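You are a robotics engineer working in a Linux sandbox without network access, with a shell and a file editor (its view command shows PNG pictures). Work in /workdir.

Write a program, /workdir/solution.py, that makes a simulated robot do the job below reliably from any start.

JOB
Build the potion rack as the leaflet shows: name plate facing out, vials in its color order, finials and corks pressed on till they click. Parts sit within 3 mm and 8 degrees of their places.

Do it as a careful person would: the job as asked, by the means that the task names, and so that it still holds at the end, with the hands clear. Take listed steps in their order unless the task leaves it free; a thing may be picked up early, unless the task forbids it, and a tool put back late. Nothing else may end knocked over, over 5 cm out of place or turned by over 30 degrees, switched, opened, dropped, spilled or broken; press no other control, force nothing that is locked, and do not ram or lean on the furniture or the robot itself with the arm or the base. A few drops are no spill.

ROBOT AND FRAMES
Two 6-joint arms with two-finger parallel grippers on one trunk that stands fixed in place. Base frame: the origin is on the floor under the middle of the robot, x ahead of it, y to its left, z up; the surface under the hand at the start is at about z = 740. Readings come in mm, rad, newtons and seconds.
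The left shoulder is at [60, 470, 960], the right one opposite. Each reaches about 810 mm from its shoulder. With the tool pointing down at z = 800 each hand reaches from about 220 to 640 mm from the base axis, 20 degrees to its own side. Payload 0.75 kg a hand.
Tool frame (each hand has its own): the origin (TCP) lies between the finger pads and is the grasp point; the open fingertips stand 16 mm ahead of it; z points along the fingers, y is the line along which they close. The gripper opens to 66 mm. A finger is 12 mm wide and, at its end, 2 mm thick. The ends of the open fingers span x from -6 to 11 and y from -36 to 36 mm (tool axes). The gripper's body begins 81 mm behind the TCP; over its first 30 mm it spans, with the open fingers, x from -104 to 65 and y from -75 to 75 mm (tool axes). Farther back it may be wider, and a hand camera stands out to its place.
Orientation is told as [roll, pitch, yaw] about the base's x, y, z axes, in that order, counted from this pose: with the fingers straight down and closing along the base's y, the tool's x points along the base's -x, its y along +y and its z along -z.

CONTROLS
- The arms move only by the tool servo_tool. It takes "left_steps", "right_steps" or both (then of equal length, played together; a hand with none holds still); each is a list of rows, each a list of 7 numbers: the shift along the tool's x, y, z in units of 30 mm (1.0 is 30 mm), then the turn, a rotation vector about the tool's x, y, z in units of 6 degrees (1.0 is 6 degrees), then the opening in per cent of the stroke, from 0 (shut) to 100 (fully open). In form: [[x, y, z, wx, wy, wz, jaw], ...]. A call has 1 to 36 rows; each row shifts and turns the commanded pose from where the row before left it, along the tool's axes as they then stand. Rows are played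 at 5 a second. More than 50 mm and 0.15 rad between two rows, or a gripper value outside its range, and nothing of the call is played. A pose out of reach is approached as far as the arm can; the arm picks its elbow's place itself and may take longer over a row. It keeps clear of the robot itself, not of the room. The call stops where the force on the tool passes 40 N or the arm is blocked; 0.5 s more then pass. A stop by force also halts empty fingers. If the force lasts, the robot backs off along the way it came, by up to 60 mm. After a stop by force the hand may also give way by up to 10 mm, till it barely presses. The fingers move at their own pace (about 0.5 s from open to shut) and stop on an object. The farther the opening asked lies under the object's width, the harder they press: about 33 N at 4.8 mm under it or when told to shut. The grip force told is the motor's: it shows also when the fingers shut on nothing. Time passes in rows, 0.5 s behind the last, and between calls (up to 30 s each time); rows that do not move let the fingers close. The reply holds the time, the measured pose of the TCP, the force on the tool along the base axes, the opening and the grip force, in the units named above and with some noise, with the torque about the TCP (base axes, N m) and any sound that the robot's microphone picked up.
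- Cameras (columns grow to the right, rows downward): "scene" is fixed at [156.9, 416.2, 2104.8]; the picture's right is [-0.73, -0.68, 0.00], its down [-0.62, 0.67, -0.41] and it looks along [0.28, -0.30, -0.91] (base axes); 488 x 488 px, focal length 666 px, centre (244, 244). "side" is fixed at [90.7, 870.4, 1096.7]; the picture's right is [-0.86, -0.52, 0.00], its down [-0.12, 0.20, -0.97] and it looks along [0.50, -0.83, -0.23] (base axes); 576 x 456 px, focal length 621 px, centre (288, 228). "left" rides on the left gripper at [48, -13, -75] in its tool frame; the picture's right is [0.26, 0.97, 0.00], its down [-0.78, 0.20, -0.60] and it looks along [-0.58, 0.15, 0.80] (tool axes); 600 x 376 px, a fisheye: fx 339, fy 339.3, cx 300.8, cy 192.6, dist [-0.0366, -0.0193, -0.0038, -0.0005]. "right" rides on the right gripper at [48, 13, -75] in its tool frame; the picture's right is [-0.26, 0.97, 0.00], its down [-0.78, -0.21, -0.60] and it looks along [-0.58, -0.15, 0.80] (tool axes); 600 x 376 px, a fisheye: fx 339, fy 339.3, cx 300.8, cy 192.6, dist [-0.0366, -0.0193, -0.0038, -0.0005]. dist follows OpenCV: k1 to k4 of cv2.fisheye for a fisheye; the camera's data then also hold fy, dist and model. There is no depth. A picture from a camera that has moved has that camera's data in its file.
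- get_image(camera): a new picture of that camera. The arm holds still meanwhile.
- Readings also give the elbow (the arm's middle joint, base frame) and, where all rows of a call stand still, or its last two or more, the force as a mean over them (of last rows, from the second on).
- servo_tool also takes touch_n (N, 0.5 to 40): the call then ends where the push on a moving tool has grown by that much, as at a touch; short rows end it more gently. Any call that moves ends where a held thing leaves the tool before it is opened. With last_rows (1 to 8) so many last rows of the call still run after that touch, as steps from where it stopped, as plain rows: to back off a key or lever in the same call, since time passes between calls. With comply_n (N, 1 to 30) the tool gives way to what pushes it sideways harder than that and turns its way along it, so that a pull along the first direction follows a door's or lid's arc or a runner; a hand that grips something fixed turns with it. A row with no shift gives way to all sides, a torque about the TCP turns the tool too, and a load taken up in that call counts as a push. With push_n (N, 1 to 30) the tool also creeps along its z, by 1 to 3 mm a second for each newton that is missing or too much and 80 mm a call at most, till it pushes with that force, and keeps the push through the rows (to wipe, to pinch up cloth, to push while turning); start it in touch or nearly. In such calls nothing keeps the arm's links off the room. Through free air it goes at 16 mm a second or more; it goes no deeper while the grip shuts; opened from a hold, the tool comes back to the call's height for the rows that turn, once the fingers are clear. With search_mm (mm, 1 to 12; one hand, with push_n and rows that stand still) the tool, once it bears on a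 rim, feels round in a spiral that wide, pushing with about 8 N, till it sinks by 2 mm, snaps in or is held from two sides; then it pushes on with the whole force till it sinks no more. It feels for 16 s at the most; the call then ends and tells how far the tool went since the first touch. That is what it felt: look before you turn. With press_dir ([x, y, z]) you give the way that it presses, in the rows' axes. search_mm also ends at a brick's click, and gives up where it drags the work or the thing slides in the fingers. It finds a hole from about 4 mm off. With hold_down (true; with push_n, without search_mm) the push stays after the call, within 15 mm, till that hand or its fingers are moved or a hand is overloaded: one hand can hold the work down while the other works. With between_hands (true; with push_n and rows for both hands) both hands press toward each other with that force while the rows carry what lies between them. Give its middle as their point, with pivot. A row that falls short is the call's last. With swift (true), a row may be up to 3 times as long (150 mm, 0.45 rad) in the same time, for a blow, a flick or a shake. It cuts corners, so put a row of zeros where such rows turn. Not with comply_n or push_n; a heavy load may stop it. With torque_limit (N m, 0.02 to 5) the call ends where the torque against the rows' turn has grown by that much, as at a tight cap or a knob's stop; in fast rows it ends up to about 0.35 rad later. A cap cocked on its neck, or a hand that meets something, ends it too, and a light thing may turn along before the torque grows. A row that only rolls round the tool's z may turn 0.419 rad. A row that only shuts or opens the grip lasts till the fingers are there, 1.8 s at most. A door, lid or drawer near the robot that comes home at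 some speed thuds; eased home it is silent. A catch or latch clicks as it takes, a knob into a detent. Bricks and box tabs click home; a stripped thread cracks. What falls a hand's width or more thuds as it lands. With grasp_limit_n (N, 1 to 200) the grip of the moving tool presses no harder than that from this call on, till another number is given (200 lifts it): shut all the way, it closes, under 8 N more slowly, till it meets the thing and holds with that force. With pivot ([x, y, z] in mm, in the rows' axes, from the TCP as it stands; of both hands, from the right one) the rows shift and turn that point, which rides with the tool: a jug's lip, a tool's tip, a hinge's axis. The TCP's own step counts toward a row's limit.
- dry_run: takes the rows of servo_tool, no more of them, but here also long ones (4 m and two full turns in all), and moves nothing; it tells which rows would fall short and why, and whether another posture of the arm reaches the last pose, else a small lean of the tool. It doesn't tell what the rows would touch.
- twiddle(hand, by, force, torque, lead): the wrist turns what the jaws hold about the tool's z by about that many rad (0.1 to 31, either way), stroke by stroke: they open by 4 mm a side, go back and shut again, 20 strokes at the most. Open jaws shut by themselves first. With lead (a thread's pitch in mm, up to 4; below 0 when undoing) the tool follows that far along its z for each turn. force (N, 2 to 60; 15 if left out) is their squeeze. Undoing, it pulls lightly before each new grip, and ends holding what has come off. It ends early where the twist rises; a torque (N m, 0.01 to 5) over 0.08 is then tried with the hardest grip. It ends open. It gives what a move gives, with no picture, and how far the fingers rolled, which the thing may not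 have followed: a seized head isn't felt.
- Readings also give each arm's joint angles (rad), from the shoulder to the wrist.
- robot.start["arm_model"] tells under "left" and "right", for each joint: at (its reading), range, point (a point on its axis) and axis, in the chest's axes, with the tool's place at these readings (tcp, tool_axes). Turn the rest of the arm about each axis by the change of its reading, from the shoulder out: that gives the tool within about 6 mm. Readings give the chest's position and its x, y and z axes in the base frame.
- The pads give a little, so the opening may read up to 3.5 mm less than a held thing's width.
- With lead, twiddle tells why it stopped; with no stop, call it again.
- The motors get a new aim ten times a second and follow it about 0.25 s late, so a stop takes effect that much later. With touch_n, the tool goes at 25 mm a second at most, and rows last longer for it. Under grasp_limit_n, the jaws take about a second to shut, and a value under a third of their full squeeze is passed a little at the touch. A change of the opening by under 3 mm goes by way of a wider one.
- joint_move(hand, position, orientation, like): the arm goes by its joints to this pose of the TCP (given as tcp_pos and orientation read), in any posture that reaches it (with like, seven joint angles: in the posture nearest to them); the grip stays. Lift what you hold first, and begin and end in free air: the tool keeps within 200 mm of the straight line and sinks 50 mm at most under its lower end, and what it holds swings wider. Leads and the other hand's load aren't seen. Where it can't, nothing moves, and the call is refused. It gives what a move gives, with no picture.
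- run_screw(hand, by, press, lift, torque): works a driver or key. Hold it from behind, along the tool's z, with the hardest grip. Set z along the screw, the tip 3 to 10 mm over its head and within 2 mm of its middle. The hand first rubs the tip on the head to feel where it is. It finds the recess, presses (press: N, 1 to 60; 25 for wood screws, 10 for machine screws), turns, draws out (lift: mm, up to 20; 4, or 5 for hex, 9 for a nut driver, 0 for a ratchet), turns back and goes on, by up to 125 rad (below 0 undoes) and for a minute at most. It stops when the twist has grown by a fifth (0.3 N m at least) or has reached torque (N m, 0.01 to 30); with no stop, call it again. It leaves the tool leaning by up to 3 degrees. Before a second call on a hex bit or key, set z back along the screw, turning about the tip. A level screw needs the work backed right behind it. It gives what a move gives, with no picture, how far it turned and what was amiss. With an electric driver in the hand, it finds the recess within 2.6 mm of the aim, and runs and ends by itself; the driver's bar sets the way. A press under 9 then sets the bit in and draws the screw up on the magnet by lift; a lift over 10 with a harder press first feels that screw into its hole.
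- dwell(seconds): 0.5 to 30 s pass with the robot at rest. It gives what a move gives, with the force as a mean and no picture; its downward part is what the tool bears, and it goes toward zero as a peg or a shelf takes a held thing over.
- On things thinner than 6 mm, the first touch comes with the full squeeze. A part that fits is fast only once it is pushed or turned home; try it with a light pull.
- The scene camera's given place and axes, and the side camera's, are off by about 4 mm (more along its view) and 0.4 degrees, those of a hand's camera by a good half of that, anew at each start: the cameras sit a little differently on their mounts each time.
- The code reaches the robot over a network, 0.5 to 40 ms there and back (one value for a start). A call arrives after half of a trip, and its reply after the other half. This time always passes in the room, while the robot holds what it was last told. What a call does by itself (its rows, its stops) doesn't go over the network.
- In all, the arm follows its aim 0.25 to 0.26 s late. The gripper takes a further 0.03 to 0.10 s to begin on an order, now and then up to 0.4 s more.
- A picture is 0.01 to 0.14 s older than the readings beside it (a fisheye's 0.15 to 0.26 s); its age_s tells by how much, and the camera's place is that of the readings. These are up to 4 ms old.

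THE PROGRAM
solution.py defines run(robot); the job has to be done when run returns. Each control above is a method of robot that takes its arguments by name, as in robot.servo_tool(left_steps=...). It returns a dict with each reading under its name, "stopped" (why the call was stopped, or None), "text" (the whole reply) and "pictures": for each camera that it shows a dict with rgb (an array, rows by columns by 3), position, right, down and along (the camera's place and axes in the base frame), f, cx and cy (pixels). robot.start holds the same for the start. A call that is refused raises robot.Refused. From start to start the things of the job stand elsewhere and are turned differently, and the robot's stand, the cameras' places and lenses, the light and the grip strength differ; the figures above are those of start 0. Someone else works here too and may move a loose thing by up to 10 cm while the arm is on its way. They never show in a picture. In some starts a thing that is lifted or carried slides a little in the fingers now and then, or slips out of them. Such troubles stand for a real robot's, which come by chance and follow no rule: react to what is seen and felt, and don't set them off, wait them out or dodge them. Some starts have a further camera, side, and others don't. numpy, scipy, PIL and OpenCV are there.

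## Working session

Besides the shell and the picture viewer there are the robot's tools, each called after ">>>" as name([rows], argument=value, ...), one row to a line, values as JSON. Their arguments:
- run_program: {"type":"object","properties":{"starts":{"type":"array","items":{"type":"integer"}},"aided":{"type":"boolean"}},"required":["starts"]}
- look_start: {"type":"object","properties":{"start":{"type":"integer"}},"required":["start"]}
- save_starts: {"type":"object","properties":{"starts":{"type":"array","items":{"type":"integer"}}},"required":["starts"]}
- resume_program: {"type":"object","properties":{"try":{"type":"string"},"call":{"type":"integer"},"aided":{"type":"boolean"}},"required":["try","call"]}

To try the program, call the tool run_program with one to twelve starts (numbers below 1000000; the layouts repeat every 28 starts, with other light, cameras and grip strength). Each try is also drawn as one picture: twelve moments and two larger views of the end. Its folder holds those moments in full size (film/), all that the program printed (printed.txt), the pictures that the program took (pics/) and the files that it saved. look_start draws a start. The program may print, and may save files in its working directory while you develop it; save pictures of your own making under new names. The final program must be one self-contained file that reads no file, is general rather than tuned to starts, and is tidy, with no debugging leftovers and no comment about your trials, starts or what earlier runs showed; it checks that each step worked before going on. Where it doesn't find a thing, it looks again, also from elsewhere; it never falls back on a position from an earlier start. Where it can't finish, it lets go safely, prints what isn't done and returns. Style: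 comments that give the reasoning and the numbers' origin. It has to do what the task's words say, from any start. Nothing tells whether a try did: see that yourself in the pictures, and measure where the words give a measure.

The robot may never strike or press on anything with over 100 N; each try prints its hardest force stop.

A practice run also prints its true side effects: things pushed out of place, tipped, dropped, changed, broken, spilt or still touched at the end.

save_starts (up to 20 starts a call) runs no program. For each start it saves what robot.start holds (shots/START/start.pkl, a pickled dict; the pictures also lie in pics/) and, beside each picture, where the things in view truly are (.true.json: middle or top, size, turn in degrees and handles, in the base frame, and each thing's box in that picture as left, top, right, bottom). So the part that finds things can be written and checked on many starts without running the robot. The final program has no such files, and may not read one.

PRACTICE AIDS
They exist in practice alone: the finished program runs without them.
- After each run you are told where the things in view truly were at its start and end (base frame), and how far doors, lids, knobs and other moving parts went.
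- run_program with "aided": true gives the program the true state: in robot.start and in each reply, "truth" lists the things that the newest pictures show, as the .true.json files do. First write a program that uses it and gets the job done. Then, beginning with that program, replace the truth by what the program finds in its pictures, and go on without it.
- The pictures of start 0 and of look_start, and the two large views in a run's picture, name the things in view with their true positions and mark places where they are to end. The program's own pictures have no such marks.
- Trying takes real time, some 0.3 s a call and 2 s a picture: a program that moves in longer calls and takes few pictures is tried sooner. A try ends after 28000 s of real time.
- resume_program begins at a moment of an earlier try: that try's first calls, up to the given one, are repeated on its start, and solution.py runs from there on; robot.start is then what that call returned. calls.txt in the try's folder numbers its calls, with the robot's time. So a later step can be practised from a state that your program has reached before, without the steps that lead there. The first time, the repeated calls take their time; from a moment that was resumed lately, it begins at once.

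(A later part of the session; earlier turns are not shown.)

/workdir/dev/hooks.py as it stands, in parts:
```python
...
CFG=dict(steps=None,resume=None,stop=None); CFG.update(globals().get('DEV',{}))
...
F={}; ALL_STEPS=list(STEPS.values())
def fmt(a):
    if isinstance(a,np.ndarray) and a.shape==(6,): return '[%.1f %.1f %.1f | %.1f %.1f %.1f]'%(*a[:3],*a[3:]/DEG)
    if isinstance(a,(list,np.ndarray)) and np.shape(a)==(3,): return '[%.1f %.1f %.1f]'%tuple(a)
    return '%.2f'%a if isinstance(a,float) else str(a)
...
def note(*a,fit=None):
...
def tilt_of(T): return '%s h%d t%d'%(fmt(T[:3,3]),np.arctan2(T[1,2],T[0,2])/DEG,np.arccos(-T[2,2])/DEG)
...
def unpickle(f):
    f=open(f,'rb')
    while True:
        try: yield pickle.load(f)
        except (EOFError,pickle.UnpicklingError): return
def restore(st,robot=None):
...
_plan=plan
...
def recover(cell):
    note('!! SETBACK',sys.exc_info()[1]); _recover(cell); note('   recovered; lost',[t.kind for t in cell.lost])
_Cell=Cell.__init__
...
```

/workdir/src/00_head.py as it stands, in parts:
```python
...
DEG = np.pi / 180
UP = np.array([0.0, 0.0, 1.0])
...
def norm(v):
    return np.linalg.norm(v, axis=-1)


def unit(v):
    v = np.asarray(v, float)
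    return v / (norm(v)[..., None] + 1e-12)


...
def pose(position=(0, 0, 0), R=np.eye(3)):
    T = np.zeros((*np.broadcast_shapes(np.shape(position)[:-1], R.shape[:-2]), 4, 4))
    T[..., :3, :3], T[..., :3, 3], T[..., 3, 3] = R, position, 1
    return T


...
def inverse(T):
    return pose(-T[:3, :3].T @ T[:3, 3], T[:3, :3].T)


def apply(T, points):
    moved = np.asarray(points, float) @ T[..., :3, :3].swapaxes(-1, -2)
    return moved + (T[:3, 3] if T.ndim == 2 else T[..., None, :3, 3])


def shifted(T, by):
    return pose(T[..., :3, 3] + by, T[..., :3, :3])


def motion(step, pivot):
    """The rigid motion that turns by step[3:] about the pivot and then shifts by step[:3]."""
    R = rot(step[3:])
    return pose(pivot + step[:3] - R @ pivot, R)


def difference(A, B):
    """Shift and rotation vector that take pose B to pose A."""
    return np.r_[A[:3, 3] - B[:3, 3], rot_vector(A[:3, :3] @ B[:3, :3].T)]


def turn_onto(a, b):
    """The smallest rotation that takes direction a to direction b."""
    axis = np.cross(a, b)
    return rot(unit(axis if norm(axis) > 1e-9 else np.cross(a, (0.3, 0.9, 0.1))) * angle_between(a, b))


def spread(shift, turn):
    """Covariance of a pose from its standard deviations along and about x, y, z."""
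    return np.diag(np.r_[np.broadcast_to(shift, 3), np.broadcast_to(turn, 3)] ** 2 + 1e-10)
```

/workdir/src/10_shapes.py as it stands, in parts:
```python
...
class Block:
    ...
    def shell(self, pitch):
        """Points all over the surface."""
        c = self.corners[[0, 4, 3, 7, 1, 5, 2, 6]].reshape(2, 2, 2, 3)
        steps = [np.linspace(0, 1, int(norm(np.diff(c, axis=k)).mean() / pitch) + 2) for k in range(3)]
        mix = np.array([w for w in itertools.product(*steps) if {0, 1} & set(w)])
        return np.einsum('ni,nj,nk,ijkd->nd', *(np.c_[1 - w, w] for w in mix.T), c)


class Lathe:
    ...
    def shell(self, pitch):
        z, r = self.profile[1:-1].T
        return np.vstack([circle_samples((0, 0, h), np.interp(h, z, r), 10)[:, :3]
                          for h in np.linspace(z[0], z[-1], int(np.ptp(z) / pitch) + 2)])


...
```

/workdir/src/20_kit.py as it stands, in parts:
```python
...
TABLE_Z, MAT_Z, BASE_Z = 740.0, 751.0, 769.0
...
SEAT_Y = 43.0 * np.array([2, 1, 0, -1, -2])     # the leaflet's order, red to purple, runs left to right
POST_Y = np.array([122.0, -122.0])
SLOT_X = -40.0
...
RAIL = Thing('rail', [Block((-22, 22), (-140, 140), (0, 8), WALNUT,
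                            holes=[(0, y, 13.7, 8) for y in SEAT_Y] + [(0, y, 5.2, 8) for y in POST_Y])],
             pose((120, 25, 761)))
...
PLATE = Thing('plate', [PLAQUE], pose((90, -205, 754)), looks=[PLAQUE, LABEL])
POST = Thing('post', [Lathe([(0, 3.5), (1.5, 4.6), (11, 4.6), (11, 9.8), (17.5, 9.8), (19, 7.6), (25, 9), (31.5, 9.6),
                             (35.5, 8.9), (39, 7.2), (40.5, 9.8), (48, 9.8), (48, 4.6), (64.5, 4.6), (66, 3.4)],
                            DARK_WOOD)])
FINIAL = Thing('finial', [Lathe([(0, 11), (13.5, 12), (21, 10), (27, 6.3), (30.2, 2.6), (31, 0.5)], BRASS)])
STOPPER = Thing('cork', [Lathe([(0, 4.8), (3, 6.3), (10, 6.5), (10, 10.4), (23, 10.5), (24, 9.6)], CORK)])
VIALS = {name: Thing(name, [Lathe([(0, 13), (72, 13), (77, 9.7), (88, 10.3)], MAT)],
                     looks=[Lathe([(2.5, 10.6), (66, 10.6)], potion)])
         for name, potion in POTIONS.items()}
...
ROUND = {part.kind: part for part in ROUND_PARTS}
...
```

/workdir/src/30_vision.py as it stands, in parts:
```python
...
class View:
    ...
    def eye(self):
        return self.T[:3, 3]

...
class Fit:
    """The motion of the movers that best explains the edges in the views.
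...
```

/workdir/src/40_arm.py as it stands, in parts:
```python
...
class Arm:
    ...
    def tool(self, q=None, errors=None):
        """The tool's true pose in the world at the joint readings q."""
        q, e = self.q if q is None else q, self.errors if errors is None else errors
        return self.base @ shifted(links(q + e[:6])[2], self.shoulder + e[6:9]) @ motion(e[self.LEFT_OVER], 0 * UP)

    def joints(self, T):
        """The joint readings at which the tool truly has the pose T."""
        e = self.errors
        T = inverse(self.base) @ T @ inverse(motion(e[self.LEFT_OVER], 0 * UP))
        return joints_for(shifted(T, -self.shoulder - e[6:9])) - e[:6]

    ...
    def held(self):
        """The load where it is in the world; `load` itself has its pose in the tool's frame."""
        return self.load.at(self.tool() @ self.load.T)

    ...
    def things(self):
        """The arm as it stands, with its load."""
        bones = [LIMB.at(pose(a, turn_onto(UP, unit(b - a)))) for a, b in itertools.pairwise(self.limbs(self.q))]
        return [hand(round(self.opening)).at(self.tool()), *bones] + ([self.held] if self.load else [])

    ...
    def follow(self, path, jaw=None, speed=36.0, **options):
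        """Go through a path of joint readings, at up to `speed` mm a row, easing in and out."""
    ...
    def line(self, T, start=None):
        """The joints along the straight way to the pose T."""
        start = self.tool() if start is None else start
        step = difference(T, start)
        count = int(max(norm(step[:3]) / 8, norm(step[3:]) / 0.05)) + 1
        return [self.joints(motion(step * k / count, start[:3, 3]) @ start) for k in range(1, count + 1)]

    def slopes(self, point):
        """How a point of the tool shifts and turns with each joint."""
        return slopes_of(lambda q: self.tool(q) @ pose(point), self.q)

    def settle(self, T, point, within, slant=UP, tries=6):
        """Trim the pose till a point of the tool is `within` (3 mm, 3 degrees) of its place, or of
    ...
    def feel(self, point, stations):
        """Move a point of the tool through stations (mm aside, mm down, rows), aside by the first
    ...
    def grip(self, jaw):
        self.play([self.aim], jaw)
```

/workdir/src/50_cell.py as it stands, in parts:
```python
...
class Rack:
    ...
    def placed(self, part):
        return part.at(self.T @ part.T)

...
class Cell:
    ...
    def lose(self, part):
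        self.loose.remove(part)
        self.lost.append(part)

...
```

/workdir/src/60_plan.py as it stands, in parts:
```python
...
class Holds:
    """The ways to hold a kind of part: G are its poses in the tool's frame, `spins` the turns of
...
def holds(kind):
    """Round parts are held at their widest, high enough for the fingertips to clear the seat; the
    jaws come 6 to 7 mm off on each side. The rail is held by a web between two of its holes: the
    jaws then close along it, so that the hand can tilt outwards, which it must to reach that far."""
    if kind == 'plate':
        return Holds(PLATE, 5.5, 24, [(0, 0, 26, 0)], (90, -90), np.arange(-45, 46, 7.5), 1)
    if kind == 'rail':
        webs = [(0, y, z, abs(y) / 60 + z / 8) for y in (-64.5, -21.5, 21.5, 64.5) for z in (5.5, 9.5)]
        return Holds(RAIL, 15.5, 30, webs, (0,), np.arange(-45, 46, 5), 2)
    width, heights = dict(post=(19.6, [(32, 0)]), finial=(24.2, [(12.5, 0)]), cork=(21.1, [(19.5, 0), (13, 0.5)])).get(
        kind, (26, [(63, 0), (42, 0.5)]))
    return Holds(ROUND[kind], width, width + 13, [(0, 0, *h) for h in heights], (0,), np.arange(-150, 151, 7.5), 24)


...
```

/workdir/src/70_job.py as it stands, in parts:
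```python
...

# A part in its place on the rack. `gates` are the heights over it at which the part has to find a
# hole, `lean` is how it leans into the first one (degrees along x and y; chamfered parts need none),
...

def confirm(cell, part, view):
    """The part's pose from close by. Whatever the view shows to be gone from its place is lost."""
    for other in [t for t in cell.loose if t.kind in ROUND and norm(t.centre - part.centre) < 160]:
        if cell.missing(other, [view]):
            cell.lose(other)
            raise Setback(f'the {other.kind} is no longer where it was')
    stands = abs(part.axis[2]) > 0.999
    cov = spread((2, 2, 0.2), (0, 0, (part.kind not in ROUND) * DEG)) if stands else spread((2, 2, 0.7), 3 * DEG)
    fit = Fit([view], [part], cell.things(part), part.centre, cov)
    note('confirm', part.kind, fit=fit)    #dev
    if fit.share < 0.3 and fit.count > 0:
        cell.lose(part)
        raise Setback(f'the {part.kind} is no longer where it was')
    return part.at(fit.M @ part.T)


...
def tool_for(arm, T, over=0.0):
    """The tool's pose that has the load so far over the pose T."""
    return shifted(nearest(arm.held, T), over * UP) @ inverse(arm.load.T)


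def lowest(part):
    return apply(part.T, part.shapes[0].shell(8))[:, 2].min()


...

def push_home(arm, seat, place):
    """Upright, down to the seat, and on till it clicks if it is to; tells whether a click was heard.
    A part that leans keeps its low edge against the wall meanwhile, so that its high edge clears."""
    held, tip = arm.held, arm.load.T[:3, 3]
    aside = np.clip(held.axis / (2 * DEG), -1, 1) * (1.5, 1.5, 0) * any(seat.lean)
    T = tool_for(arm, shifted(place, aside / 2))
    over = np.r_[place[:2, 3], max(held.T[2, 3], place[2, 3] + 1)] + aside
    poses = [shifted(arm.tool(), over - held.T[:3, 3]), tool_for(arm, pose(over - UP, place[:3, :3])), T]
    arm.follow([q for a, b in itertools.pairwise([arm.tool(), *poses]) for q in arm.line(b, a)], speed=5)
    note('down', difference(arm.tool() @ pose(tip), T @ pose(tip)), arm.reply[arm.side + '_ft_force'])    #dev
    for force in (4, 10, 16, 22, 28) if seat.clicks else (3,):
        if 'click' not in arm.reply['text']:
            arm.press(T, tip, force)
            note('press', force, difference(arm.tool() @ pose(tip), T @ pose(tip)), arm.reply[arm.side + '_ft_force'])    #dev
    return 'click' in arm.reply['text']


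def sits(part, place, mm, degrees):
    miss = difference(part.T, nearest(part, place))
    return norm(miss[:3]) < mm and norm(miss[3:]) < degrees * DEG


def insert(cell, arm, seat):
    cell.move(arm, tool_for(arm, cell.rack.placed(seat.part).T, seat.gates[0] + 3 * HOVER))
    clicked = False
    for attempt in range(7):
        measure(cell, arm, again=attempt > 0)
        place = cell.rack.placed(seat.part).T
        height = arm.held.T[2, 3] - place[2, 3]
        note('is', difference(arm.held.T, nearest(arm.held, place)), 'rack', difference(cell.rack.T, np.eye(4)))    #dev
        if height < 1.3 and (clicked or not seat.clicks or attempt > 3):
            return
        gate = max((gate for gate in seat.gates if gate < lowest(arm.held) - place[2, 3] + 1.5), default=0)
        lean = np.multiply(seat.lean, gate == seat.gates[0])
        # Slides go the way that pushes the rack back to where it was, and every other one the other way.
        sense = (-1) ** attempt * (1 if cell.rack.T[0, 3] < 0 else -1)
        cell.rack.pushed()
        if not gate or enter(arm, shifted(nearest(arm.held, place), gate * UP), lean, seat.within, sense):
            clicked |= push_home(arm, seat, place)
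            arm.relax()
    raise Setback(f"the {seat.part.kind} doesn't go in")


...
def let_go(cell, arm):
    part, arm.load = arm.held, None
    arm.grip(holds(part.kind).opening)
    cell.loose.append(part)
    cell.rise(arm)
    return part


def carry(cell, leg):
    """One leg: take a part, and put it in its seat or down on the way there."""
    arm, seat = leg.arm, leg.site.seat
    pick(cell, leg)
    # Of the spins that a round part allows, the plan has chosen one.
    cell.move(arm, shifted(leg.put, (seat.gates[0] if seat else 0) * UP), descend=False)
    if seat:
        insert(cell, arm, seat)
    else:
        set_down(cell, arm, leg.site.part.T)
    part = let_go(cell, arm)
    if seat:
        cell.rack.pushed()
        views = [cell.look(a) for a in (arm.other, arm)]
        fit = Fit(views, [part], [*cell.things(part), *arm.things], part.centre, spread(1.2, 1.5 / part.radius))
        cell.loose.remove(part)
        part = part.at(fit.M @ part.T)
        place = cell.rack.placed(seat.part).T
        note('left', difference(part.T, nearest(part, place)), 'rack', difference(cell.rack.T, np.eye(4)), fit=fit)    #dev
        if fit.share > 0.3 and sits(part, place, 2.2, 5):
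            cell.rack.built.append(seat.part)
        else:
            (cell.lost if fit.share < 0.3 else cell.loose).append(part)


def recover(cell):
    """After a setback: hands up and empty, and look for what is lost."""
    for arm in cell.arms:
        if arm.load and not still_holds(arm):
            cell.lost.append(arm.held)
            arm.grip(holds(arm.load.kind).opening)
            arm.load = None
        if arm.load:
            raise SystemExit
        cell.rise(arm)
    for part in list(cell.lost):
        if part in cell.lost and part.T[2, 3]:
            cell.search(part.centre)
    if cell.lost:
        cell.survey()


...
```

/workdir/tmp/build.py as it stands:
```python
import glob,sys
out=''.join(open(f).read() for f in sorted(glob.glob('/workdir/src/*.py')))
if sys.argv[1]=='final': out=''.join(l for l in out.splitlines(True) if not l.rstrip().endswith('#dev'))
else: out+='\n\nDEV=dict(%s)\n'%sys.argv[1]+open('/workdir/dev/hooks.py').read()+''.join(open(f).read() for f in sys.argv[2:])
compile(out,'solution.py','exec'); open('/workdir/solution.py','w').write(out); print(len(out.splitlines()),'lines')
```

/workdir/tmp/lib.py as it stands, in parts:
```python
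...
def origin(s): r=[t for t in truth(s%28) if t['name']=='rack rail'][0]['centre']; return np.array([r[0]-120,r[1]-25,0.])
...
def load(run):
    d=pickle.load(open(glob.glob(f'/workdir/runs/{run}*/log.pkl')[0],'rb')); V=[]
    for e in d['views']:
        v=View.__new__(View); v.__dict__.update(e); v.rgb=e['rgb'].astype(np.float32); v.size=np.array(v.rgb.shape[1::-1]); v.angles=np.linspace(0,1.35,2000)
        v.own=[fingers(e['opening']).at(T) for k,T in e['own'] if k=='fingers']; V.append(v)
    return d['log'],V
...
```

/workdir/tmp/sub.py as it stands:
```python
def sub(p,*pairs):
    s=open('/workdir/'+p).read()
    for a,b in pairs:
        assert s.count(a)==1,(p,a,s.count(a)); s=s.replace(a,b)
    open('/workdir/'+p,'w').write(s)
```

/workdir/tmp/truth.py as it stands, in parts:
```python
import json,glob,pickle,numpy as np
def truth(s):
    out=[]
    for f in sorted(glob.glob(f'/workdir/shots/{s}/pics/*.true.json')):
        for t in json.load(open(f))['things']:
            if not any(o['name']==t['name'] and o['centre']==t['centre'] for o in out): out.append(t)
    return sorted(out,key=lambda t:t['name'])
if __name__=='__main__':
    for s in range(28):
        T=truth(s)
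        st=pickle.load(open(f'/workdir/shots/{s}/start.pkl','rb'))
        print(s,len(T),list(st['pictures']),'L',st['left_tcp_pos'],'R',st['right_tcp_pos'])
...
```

View /workdir/runs/014_start3/film.png

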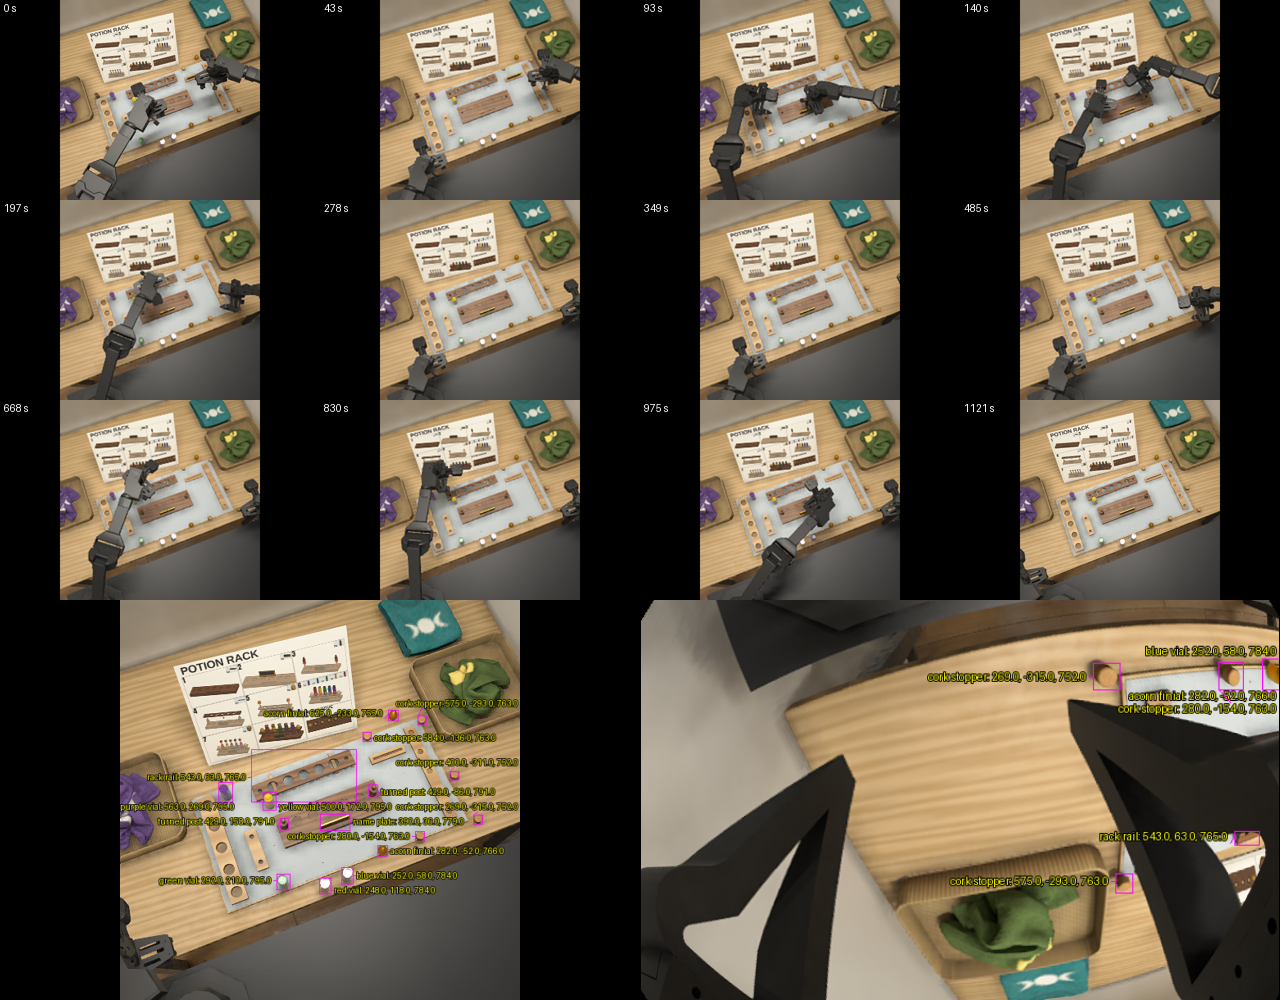

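```bash
cd /workdir && cat > tmp/e60.py <<'EOF'
exec(open('tmp/sub.py').read())
sub('src/60_plan.py',
('''The rail is held by a web between two of its holes: the
    jaws then close along it, so that the hand can tilt outwards, which it must to reach that far."""''',
'''The rail is held between an end and its outermost hole: the
    jaws then close along it, so that the hand can tilt outwards, which it must to reach that far."""'''),
('''        webs = [(0, y, z, abs(y) / 60 + z / 8) for y in (-64.5, -21.5, 21.5, 64.5) for z in (5.5, 9.5)]
        return Holds(RAIL, 15.5, 30, webs, (0,), np.arange(-45, 46, 5), 2)''',
'''        ends = [(0, y, z, 2 * (z - 8.4)) for y in (-119, 119) for z in (8.4, 9.2, 10)]
        return Holds(RAIL, 43, 56, ends, (0,), np.arange(0, 46, 5), 1)'''))
s=open('src/70_job.py').read()
a=s.index('# A part in its place on the rack.'); b=s.index('def confirm(')
s=s[:a]+'''# A hole that a part has to find, or a tenon that it has to get onto: the part is then `height` over
# its place. `tip` is the point of the part that goes in, `roll` a tilt that keeps its other end clear,
# and `lean` how it leans into the hole (degrees along x and y; with a chamfer it needs none).
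Gate = collections.namedtuple('Gate', 'height lean tip roll', defaults=((0, 0), (0, 0, 0), 0))
# A part in its place on the rack. `within` is how near it is brought to a gate before it is let
# down (mm and degrees), `clicks` that it snaps on.
Seat = collections.namedtuple('Seat', 'part gates within clicks', defaults=((0.6, 0.6, 2, 1.5, 1.5, 20), False))
STEPS = {
    'name plate': [Seat(PLATE.at(pose((SLOT_X, 0, BASE_Z - 7.5))), [Gate(7.5, (9, 5))], (1.2, 1.2, 2, 2, 2, 0.7))],
    'posts': [Seat(POST.at(pose((0, y, BASE_Z - 11))), [Gate(11)]) for y in POST_Y],
    'rail': [Seat(RAIL.at(pose((0, 0, 806))), [Gate(18, tip=(0, y, 0), roll=-2.2 * DEG) for y in POST_Y],
                  (0.6, 0.6, 1.5, 0.5, 2, 0.7))],
    'finials': [Seat(FINIAL.at(pose((0, y, 814))), [Gate(10)], clicks=True) for y in POST_Y],
    **{f'{name} vial': [Seat(vial.at(pose((0, y, BASE_Z - 3))), [Gate(48, (5, 5)), Gate(3)])]
       for (name, vial), y in zip(VIALS.items(), SEAT_Y)},
    'corks': [Seat(STOPPER.at(pose((0, y, 844))), [Gate(10)], clicks=True) for y in SEAT_Y]}
HOVER = 4.0         # over a gate: trimming the pose makes the hand jump by up to 2 mm


def nearest(part, T):
    """Of the poses that are as good as T for this part, the one nearest to its present pose."""
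    return pose(T[:3, 3], turn_onto(part.axis, T[:3, 2]) @ part.T[:3, :3]) if part.kind in ROUND else T


def still_holds(arm):
    """The opening reads 1.7 mm less than what is between the pads."""
    width = holds(arm.load.kind).width
    return abs(arm.opening + 1.7 - width) < max(3, width / 5)


'''+s[b:]
a=s.index('def lowest('); b=s.index('def push_home(')
s=s[:a]+'''def over(part, gate, place):
    """Where the part's tip is from the gate's mouth; of a part that leans in, the lowest edge counts."""
    tip = apply(part.T, gate.tip)
    if any(gate.lean):
        tip[2] = apply(part.T, part.shapes[0].shell(8))[:, 2].min()
    return tip - apply(place, gate.tip) - gate.height * UP


def enter(arm, gate, place, within, sense):
    """Get the load through a gate; tells whether it went in.

    The holes leave about half a millimetre, less than the arm can aim. So a part without a chamfer
    leans, touches down short of the hole and slides on: its leading edge dips in and is caught by
    the far side.
    """
    tip = apply(arm.load.T, gate.tip)
    sweep, slant = arm.slopes(tip)[:3, :2].T
    slant, sense = slant / slant[2], sense * np.sign(sweep[0])
    way, short = sense * unit(sweep), 2.5 * any(gate.lean)
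    turn = np.cross(UP, way * (*gate.lean, 0)) * DEG + (gate.roll, 0, 0)
    start = motion(np.r_[-short * way, turn], apply(place, gate.tip)) @ place
    T = shifted(start, HOVER * slant - over(arm.load.at(start), gate, place)[2] * UP) @ inverse(arm.load.T)
    lifted = shifted(arm.tool(), max(1 - over(arm.held, gate, place)[2], 0) * UP)
    arm.follow(arm.line(lifted) + arm.line(T, lifted), speed=8)
    left = arm.settle(T, tip, np.multiply(within, 1.5 if short else 1), slant, tries=8)
    note('hover', '%.1f' % left, difference(arm.tool() @ pose(tip), T @ pose(tip)))    #dev

    def sunk():
        at = over(arm.held, gate, place)
        return at[2] < -2 and norm(at[:2]) < 6

    # The arm presses with 0.8 N for each mm down, and 0.3 N for each mm aside.
    down = over(arm.held, gate, place)[2] + 3
    if short:
        for aside in (10, 17, 24):
            arm.feel(tip, [(0, down, 4)] * (aside == 10) + [(sense * aside, down, 4), (sense * aside, down, 1)])
            note('slid', over(arm.held, gate, place), arm.reply[arm.side + '_ft_force'])    #dev
            down = 3
            if over(arm.held, gate, place) @ way > -0.3 or sunk():
                break
        arm.feel(tip, [(sense * 3, 3, 1), (sense * 2, 6, 3)])
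    else:
        arm.feel(tip, [(0, down + 1.5, 4), (0, down + 1.5, 1)])
        if not sunk():      # on the chamfer, held by friction
            note('stuck', over(arm.held, gate, place), arm.reply[arm.side + '_ft_force'])    #dev
            arm.feel(tip, [(8, 4, 2), (-8, 4, 3), (0, 5, 2)])
    note('dip', over(arm.held, gate, place), arm.reply[arm.side + '_ft_force'], sunk())    #dev
    return sunk()


'''+s[b:]
open('src/70_job.py','w').write(s)
sub('src/70_job.py',
('''(1.5, 1.5, 0) * any(seat.lean)''','''(1.5, 1.5, 0) * any(seat.gates[0].lean)'''),
('''    over = np.r_[place[:2, 3], max(held.T[2, 3], place[2, 3] + 1)] + aside
    poses = [shifted(arm.tool(), over - held.T[:3, 3]), tool_for(arm, pose(over - UP, place[:3, :3])), T]''',
'''    above = np.r_[place[:2, 3], max(held.T[2, 3], place[2, 3] + 1)] + aside
    poses = [shifted(arm.tool(), above - held.T[:3, 3]), tool_for(arm, pose(above - UP, place[:3, :3])), T]'''),
('''seat.gates[0] + 3 * HOVER))''','''seat.gates[0].height + 3 * HOVER))'''),
('''    for attempt in range(7):''','''    for attempt in range(4 + 4 * len(seat.gates)):'''),
('''        place = cell.rack.placed(seat.part).T
        height = arm.held.T[2, 3] - place[2, 3]
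        note('is', difference(arm.held.T, nearest(arm.held, place)), 'rack', difference(cell.rack.T, np.eye(4)))    #dev
        if height < 1.3 and (clicked or not seat.clicks or attempt > 3):
            return
        gate = max((gate for gate in seat.gates if gate < lowest(arm.held) - place[2, 3] + 1.5), default=0)
        lean = np.multiply(seat.lean, gate == seat.gates[0])
''','''        place = nearest(arm.held, cell.rack.placed(seat.part).T)
        offsets = [over(arm.held, gate, place) for gate in seat.gates]
        ahead = [gate for gate, at in zip(seat.gates, offsets) if at[2] > -1.5 or norm(at[:2]) > 5]
        note('is', difference(arm.held.T, place), 'rack', difference(cell.rack.T, np.eye(4)))    #dev
        if not ahead and arm.held.T[2, 3] < place[2, 3] + 1.3 and (clicked or not seat.clicks or attempt > 3):
            return
'''),
('''        if not gate or enter(arm, shifted(nearest(arm.held, place), gate * UP), lean, seat.within, sense):''',
'''        if not ahead or enter(arm, ahead[0], place, seat.within, sense) and ahead[0].tip == ahead[-1].tip:'''),
('''(seat.gates[0] if seat else 0)''','''(seat.gates[0].height if seat else 0)'''),
('''        fit = Fit(views, [part], [*cell.things(part), *arm.things], part.centre, spread(1.2, 1.5 / part.radius))
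        cell.loose.remove(part)
        part = part.at(fit.M @ part.T)
        place = cell.rack.placed(seat.part).T
''','''        cell.loose.remove(part)
        place = cell.rack.placed(seat.part).T
        part = part.at(nearest(part, place))
        fit = Fit(views, [part], [*cell.things(), *arm.things], part.centre, spread((0.7, 0.7, 2), 0.7 / part.radius))
        part = part.at(fit.M @ part.T)
'''),
('''sits(part, place, 2.2, 5)''','''sits(part, place, 4, 6)'''),
('''            cell.lost.append(arm.held)
            arm.grip(holds(arm.load.kind).opening)
            arm.load = None
''','''            cell.lose(let_go(cell, arm))
'''))
sub('dev/hooks.py',
('''and np.shape(a)==(3,): return''','''and np.shape(a)==(3,) and not isinstance(a[0],str): return'''),
('''    note('!! SETBACK',sys.exc_info()[1]); _recover''','''    note('!! SETBACK',sys.exc_info()[1]); F['setbacks']=F.get('setbacks',0)+1
    if F['setbacks']>CFG.get('setbacks',3): raise SystemExit
    _recover'''))
EOF
python3 tmp/e60.py && cat > tmp/t60.py <<'EOF'
exec(open('tmp/lib.py').read()); exec(open('dev/hooks.py').read())
for s in (3,4,6,11):
    S=list(unpickle(f'runs/014_start{s}/states.pkl')); st=[x for x in S if len(x['rack'][2])==3][0]
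    cell=restore(st); t=time.time()
    try:
        leg=_plan(cell,[p for p in cell.loose if p.kind=='rail'],STEPS['rail'])
        print(s,st['n'],origin(s),leg.part.kind,leg.arm.side,'%.1f'%leg.cost,tilt_of(leg.pick),tilt_of(leg.put),leg.arm.joints(leg.pick),leg.arm.joints(leg.put),'%.1f'%(time.time()-t))
    except Setback as e: print(s,e)
EOF
OMP_NUM_THREADS=1 timeout 300 python3 tmp/t60.py
```

```text
3 106 [430.  35.   0.] rail left 2.8 [123.0 144.0 778.4] h0 t0 [3.0 119.6 823.4] h119 t0 [-0.56  0.99  0.9   0.04  1.22 -0.52] [-0.73  0.62  1.45  0.04  1.03 -0.68] 0.0
4 228 [480.  35.   0.] rail right 9.8 [117.3 -94.0 780.1] h0 t35 [-8.6 -119.6 825.1] h0 t34 [ 0.75  1.17  0.67 -0.48  0.91  1.02] [ 0.9   0.69  1.46 -0.7   0.74  1.44] 0.0
6 201 [530. -65.   0.] rail right 8.1 [118.1 -94.0 780.3] h0 t29 [-1.0 -119.1 825.3] h0 t29 [ 0.59  1.1   0.77 -0.42  0.85  0.72] [ 0.68  0.62  1.56 -0.61  0.61  1.04] 0.0
11 160 [480. -65.   0.] rail right 5.0 [120.6 -94.0 779.7] h0 t14 [0.3 -119.4 824.7] h0 t14 [ 0.54  1.09  0.72 -0.11  1.15  0.62] [ 0.63  0.59  1.53 -0.17  0.85  0.79] 0.0
```

```bash
cd /workdir && python3 tmp/build.py "steps=['plate','posts','rail','finial','red','yellow','cork'],resume=('014_start3',106),stop=lambda c:len(c.rack.built)>=9"
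```

```text
1958 lines
```

>>> resume_program(try="014_start3", call=106, aided=true)

```text
start 3: the program ran to its end; ended at 506 s after 223 calls; force stops 0; side effects: pr vial red is still touched; picture: runs/015_start3/film.png
truly, at the start (base frame, mm): name plate middle [520.0, -170.0, 771.0], turned -90.0 degrees; rack rail middle [550.0, 60.0, 765.0], turned -90.0 degrees; turned post middle [321.0, 375.0, 773.0], turned 119.0 degrees; turned post middle [604.0, 344.0, 773.0], turned 115.0 degrees; red vial middle [248.0, 118.0, 784.0], turned 34.0 degrees; yellow vial middle [500.0, 172.0, 795.0], turned -18.0 degrees; green vial middle [292.0, 210.0, 795.0], turned 106.0 degrees; blue vial middle [252.0, 58.0, 784.0], turned -18.0 degrees; purple vial middle [563.0, 269.0, 795.0], turned 102.0 degrees; acorn finial middle [282.0, -52.0, 766.0], turned -45.0 degrees; acorn finial middle [625.0, -233.0, 755.0], turned -148.0 degrees; cork stopper middle [584.0, -136.0, 763.0], turned -117.0 degrees; cork stopper middle [575.0, -293.0, 763.0], turned -128.0 degrees; cork stopper middle [269.0, -315.0, 752.0], turned -143.0 degrees; cork stopper middle [280.0, -154.0, 763.0], turned -56.0 degrees; cork stopper middle [400.0, -311.0, 752.0], turned -120.0 degrees
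truly, at the end (base frame, mm): name plate middle [388.0, 34.0, 779.0], turned -90.0 degrees; rack rail middle [427.0, 35.0, 809.0], turned -90.0 degrees; turned post middle [427.0, 156.0, 791.0], turned 35.0 degrees; turned post middle [428.0, -88.0, 791.0], turned 91.0 degrees; red vial middle [416.0, 90.0, 850.0], turned -131.0 degrees; yellow vial middle [500.0, 172.0, 795.0], turned -18.0 degrees; green vial middle [292.0, 210.0, 795.0], turned 106.0 degrees; blue vial middle [252.0, 58.0, 784.0], turned -18.0 degrees; purple vial middle [563.0, 269.0, 795.0], turned 102.0 degrees; acorn finial middle [427.0, 157.0, 830.0], turned -151.0 degrees; acorn finial middle [428.0, -88.0, 829.0], turned 141.0 degrees; cork stopper middle [584.0, -136.0, 763.0], turned -117.0 degrees; cork stopper middle [575.0, -293.0, 763.0], turned -128.0 degrees; cork stopper middle [269.0, -315.0, 752.0], turned -143.0 degrees; cork stopper middle [280.0, -154.0, 763.0], turned -56.0 degrees; cork stopper middle [400.0, -311.0, 752.0], turned -120.0 degrees
red: the red can't be seen in the hand
exit
built 6 calls 329 sim 505 real 758 (robot 735) cpu 24
```

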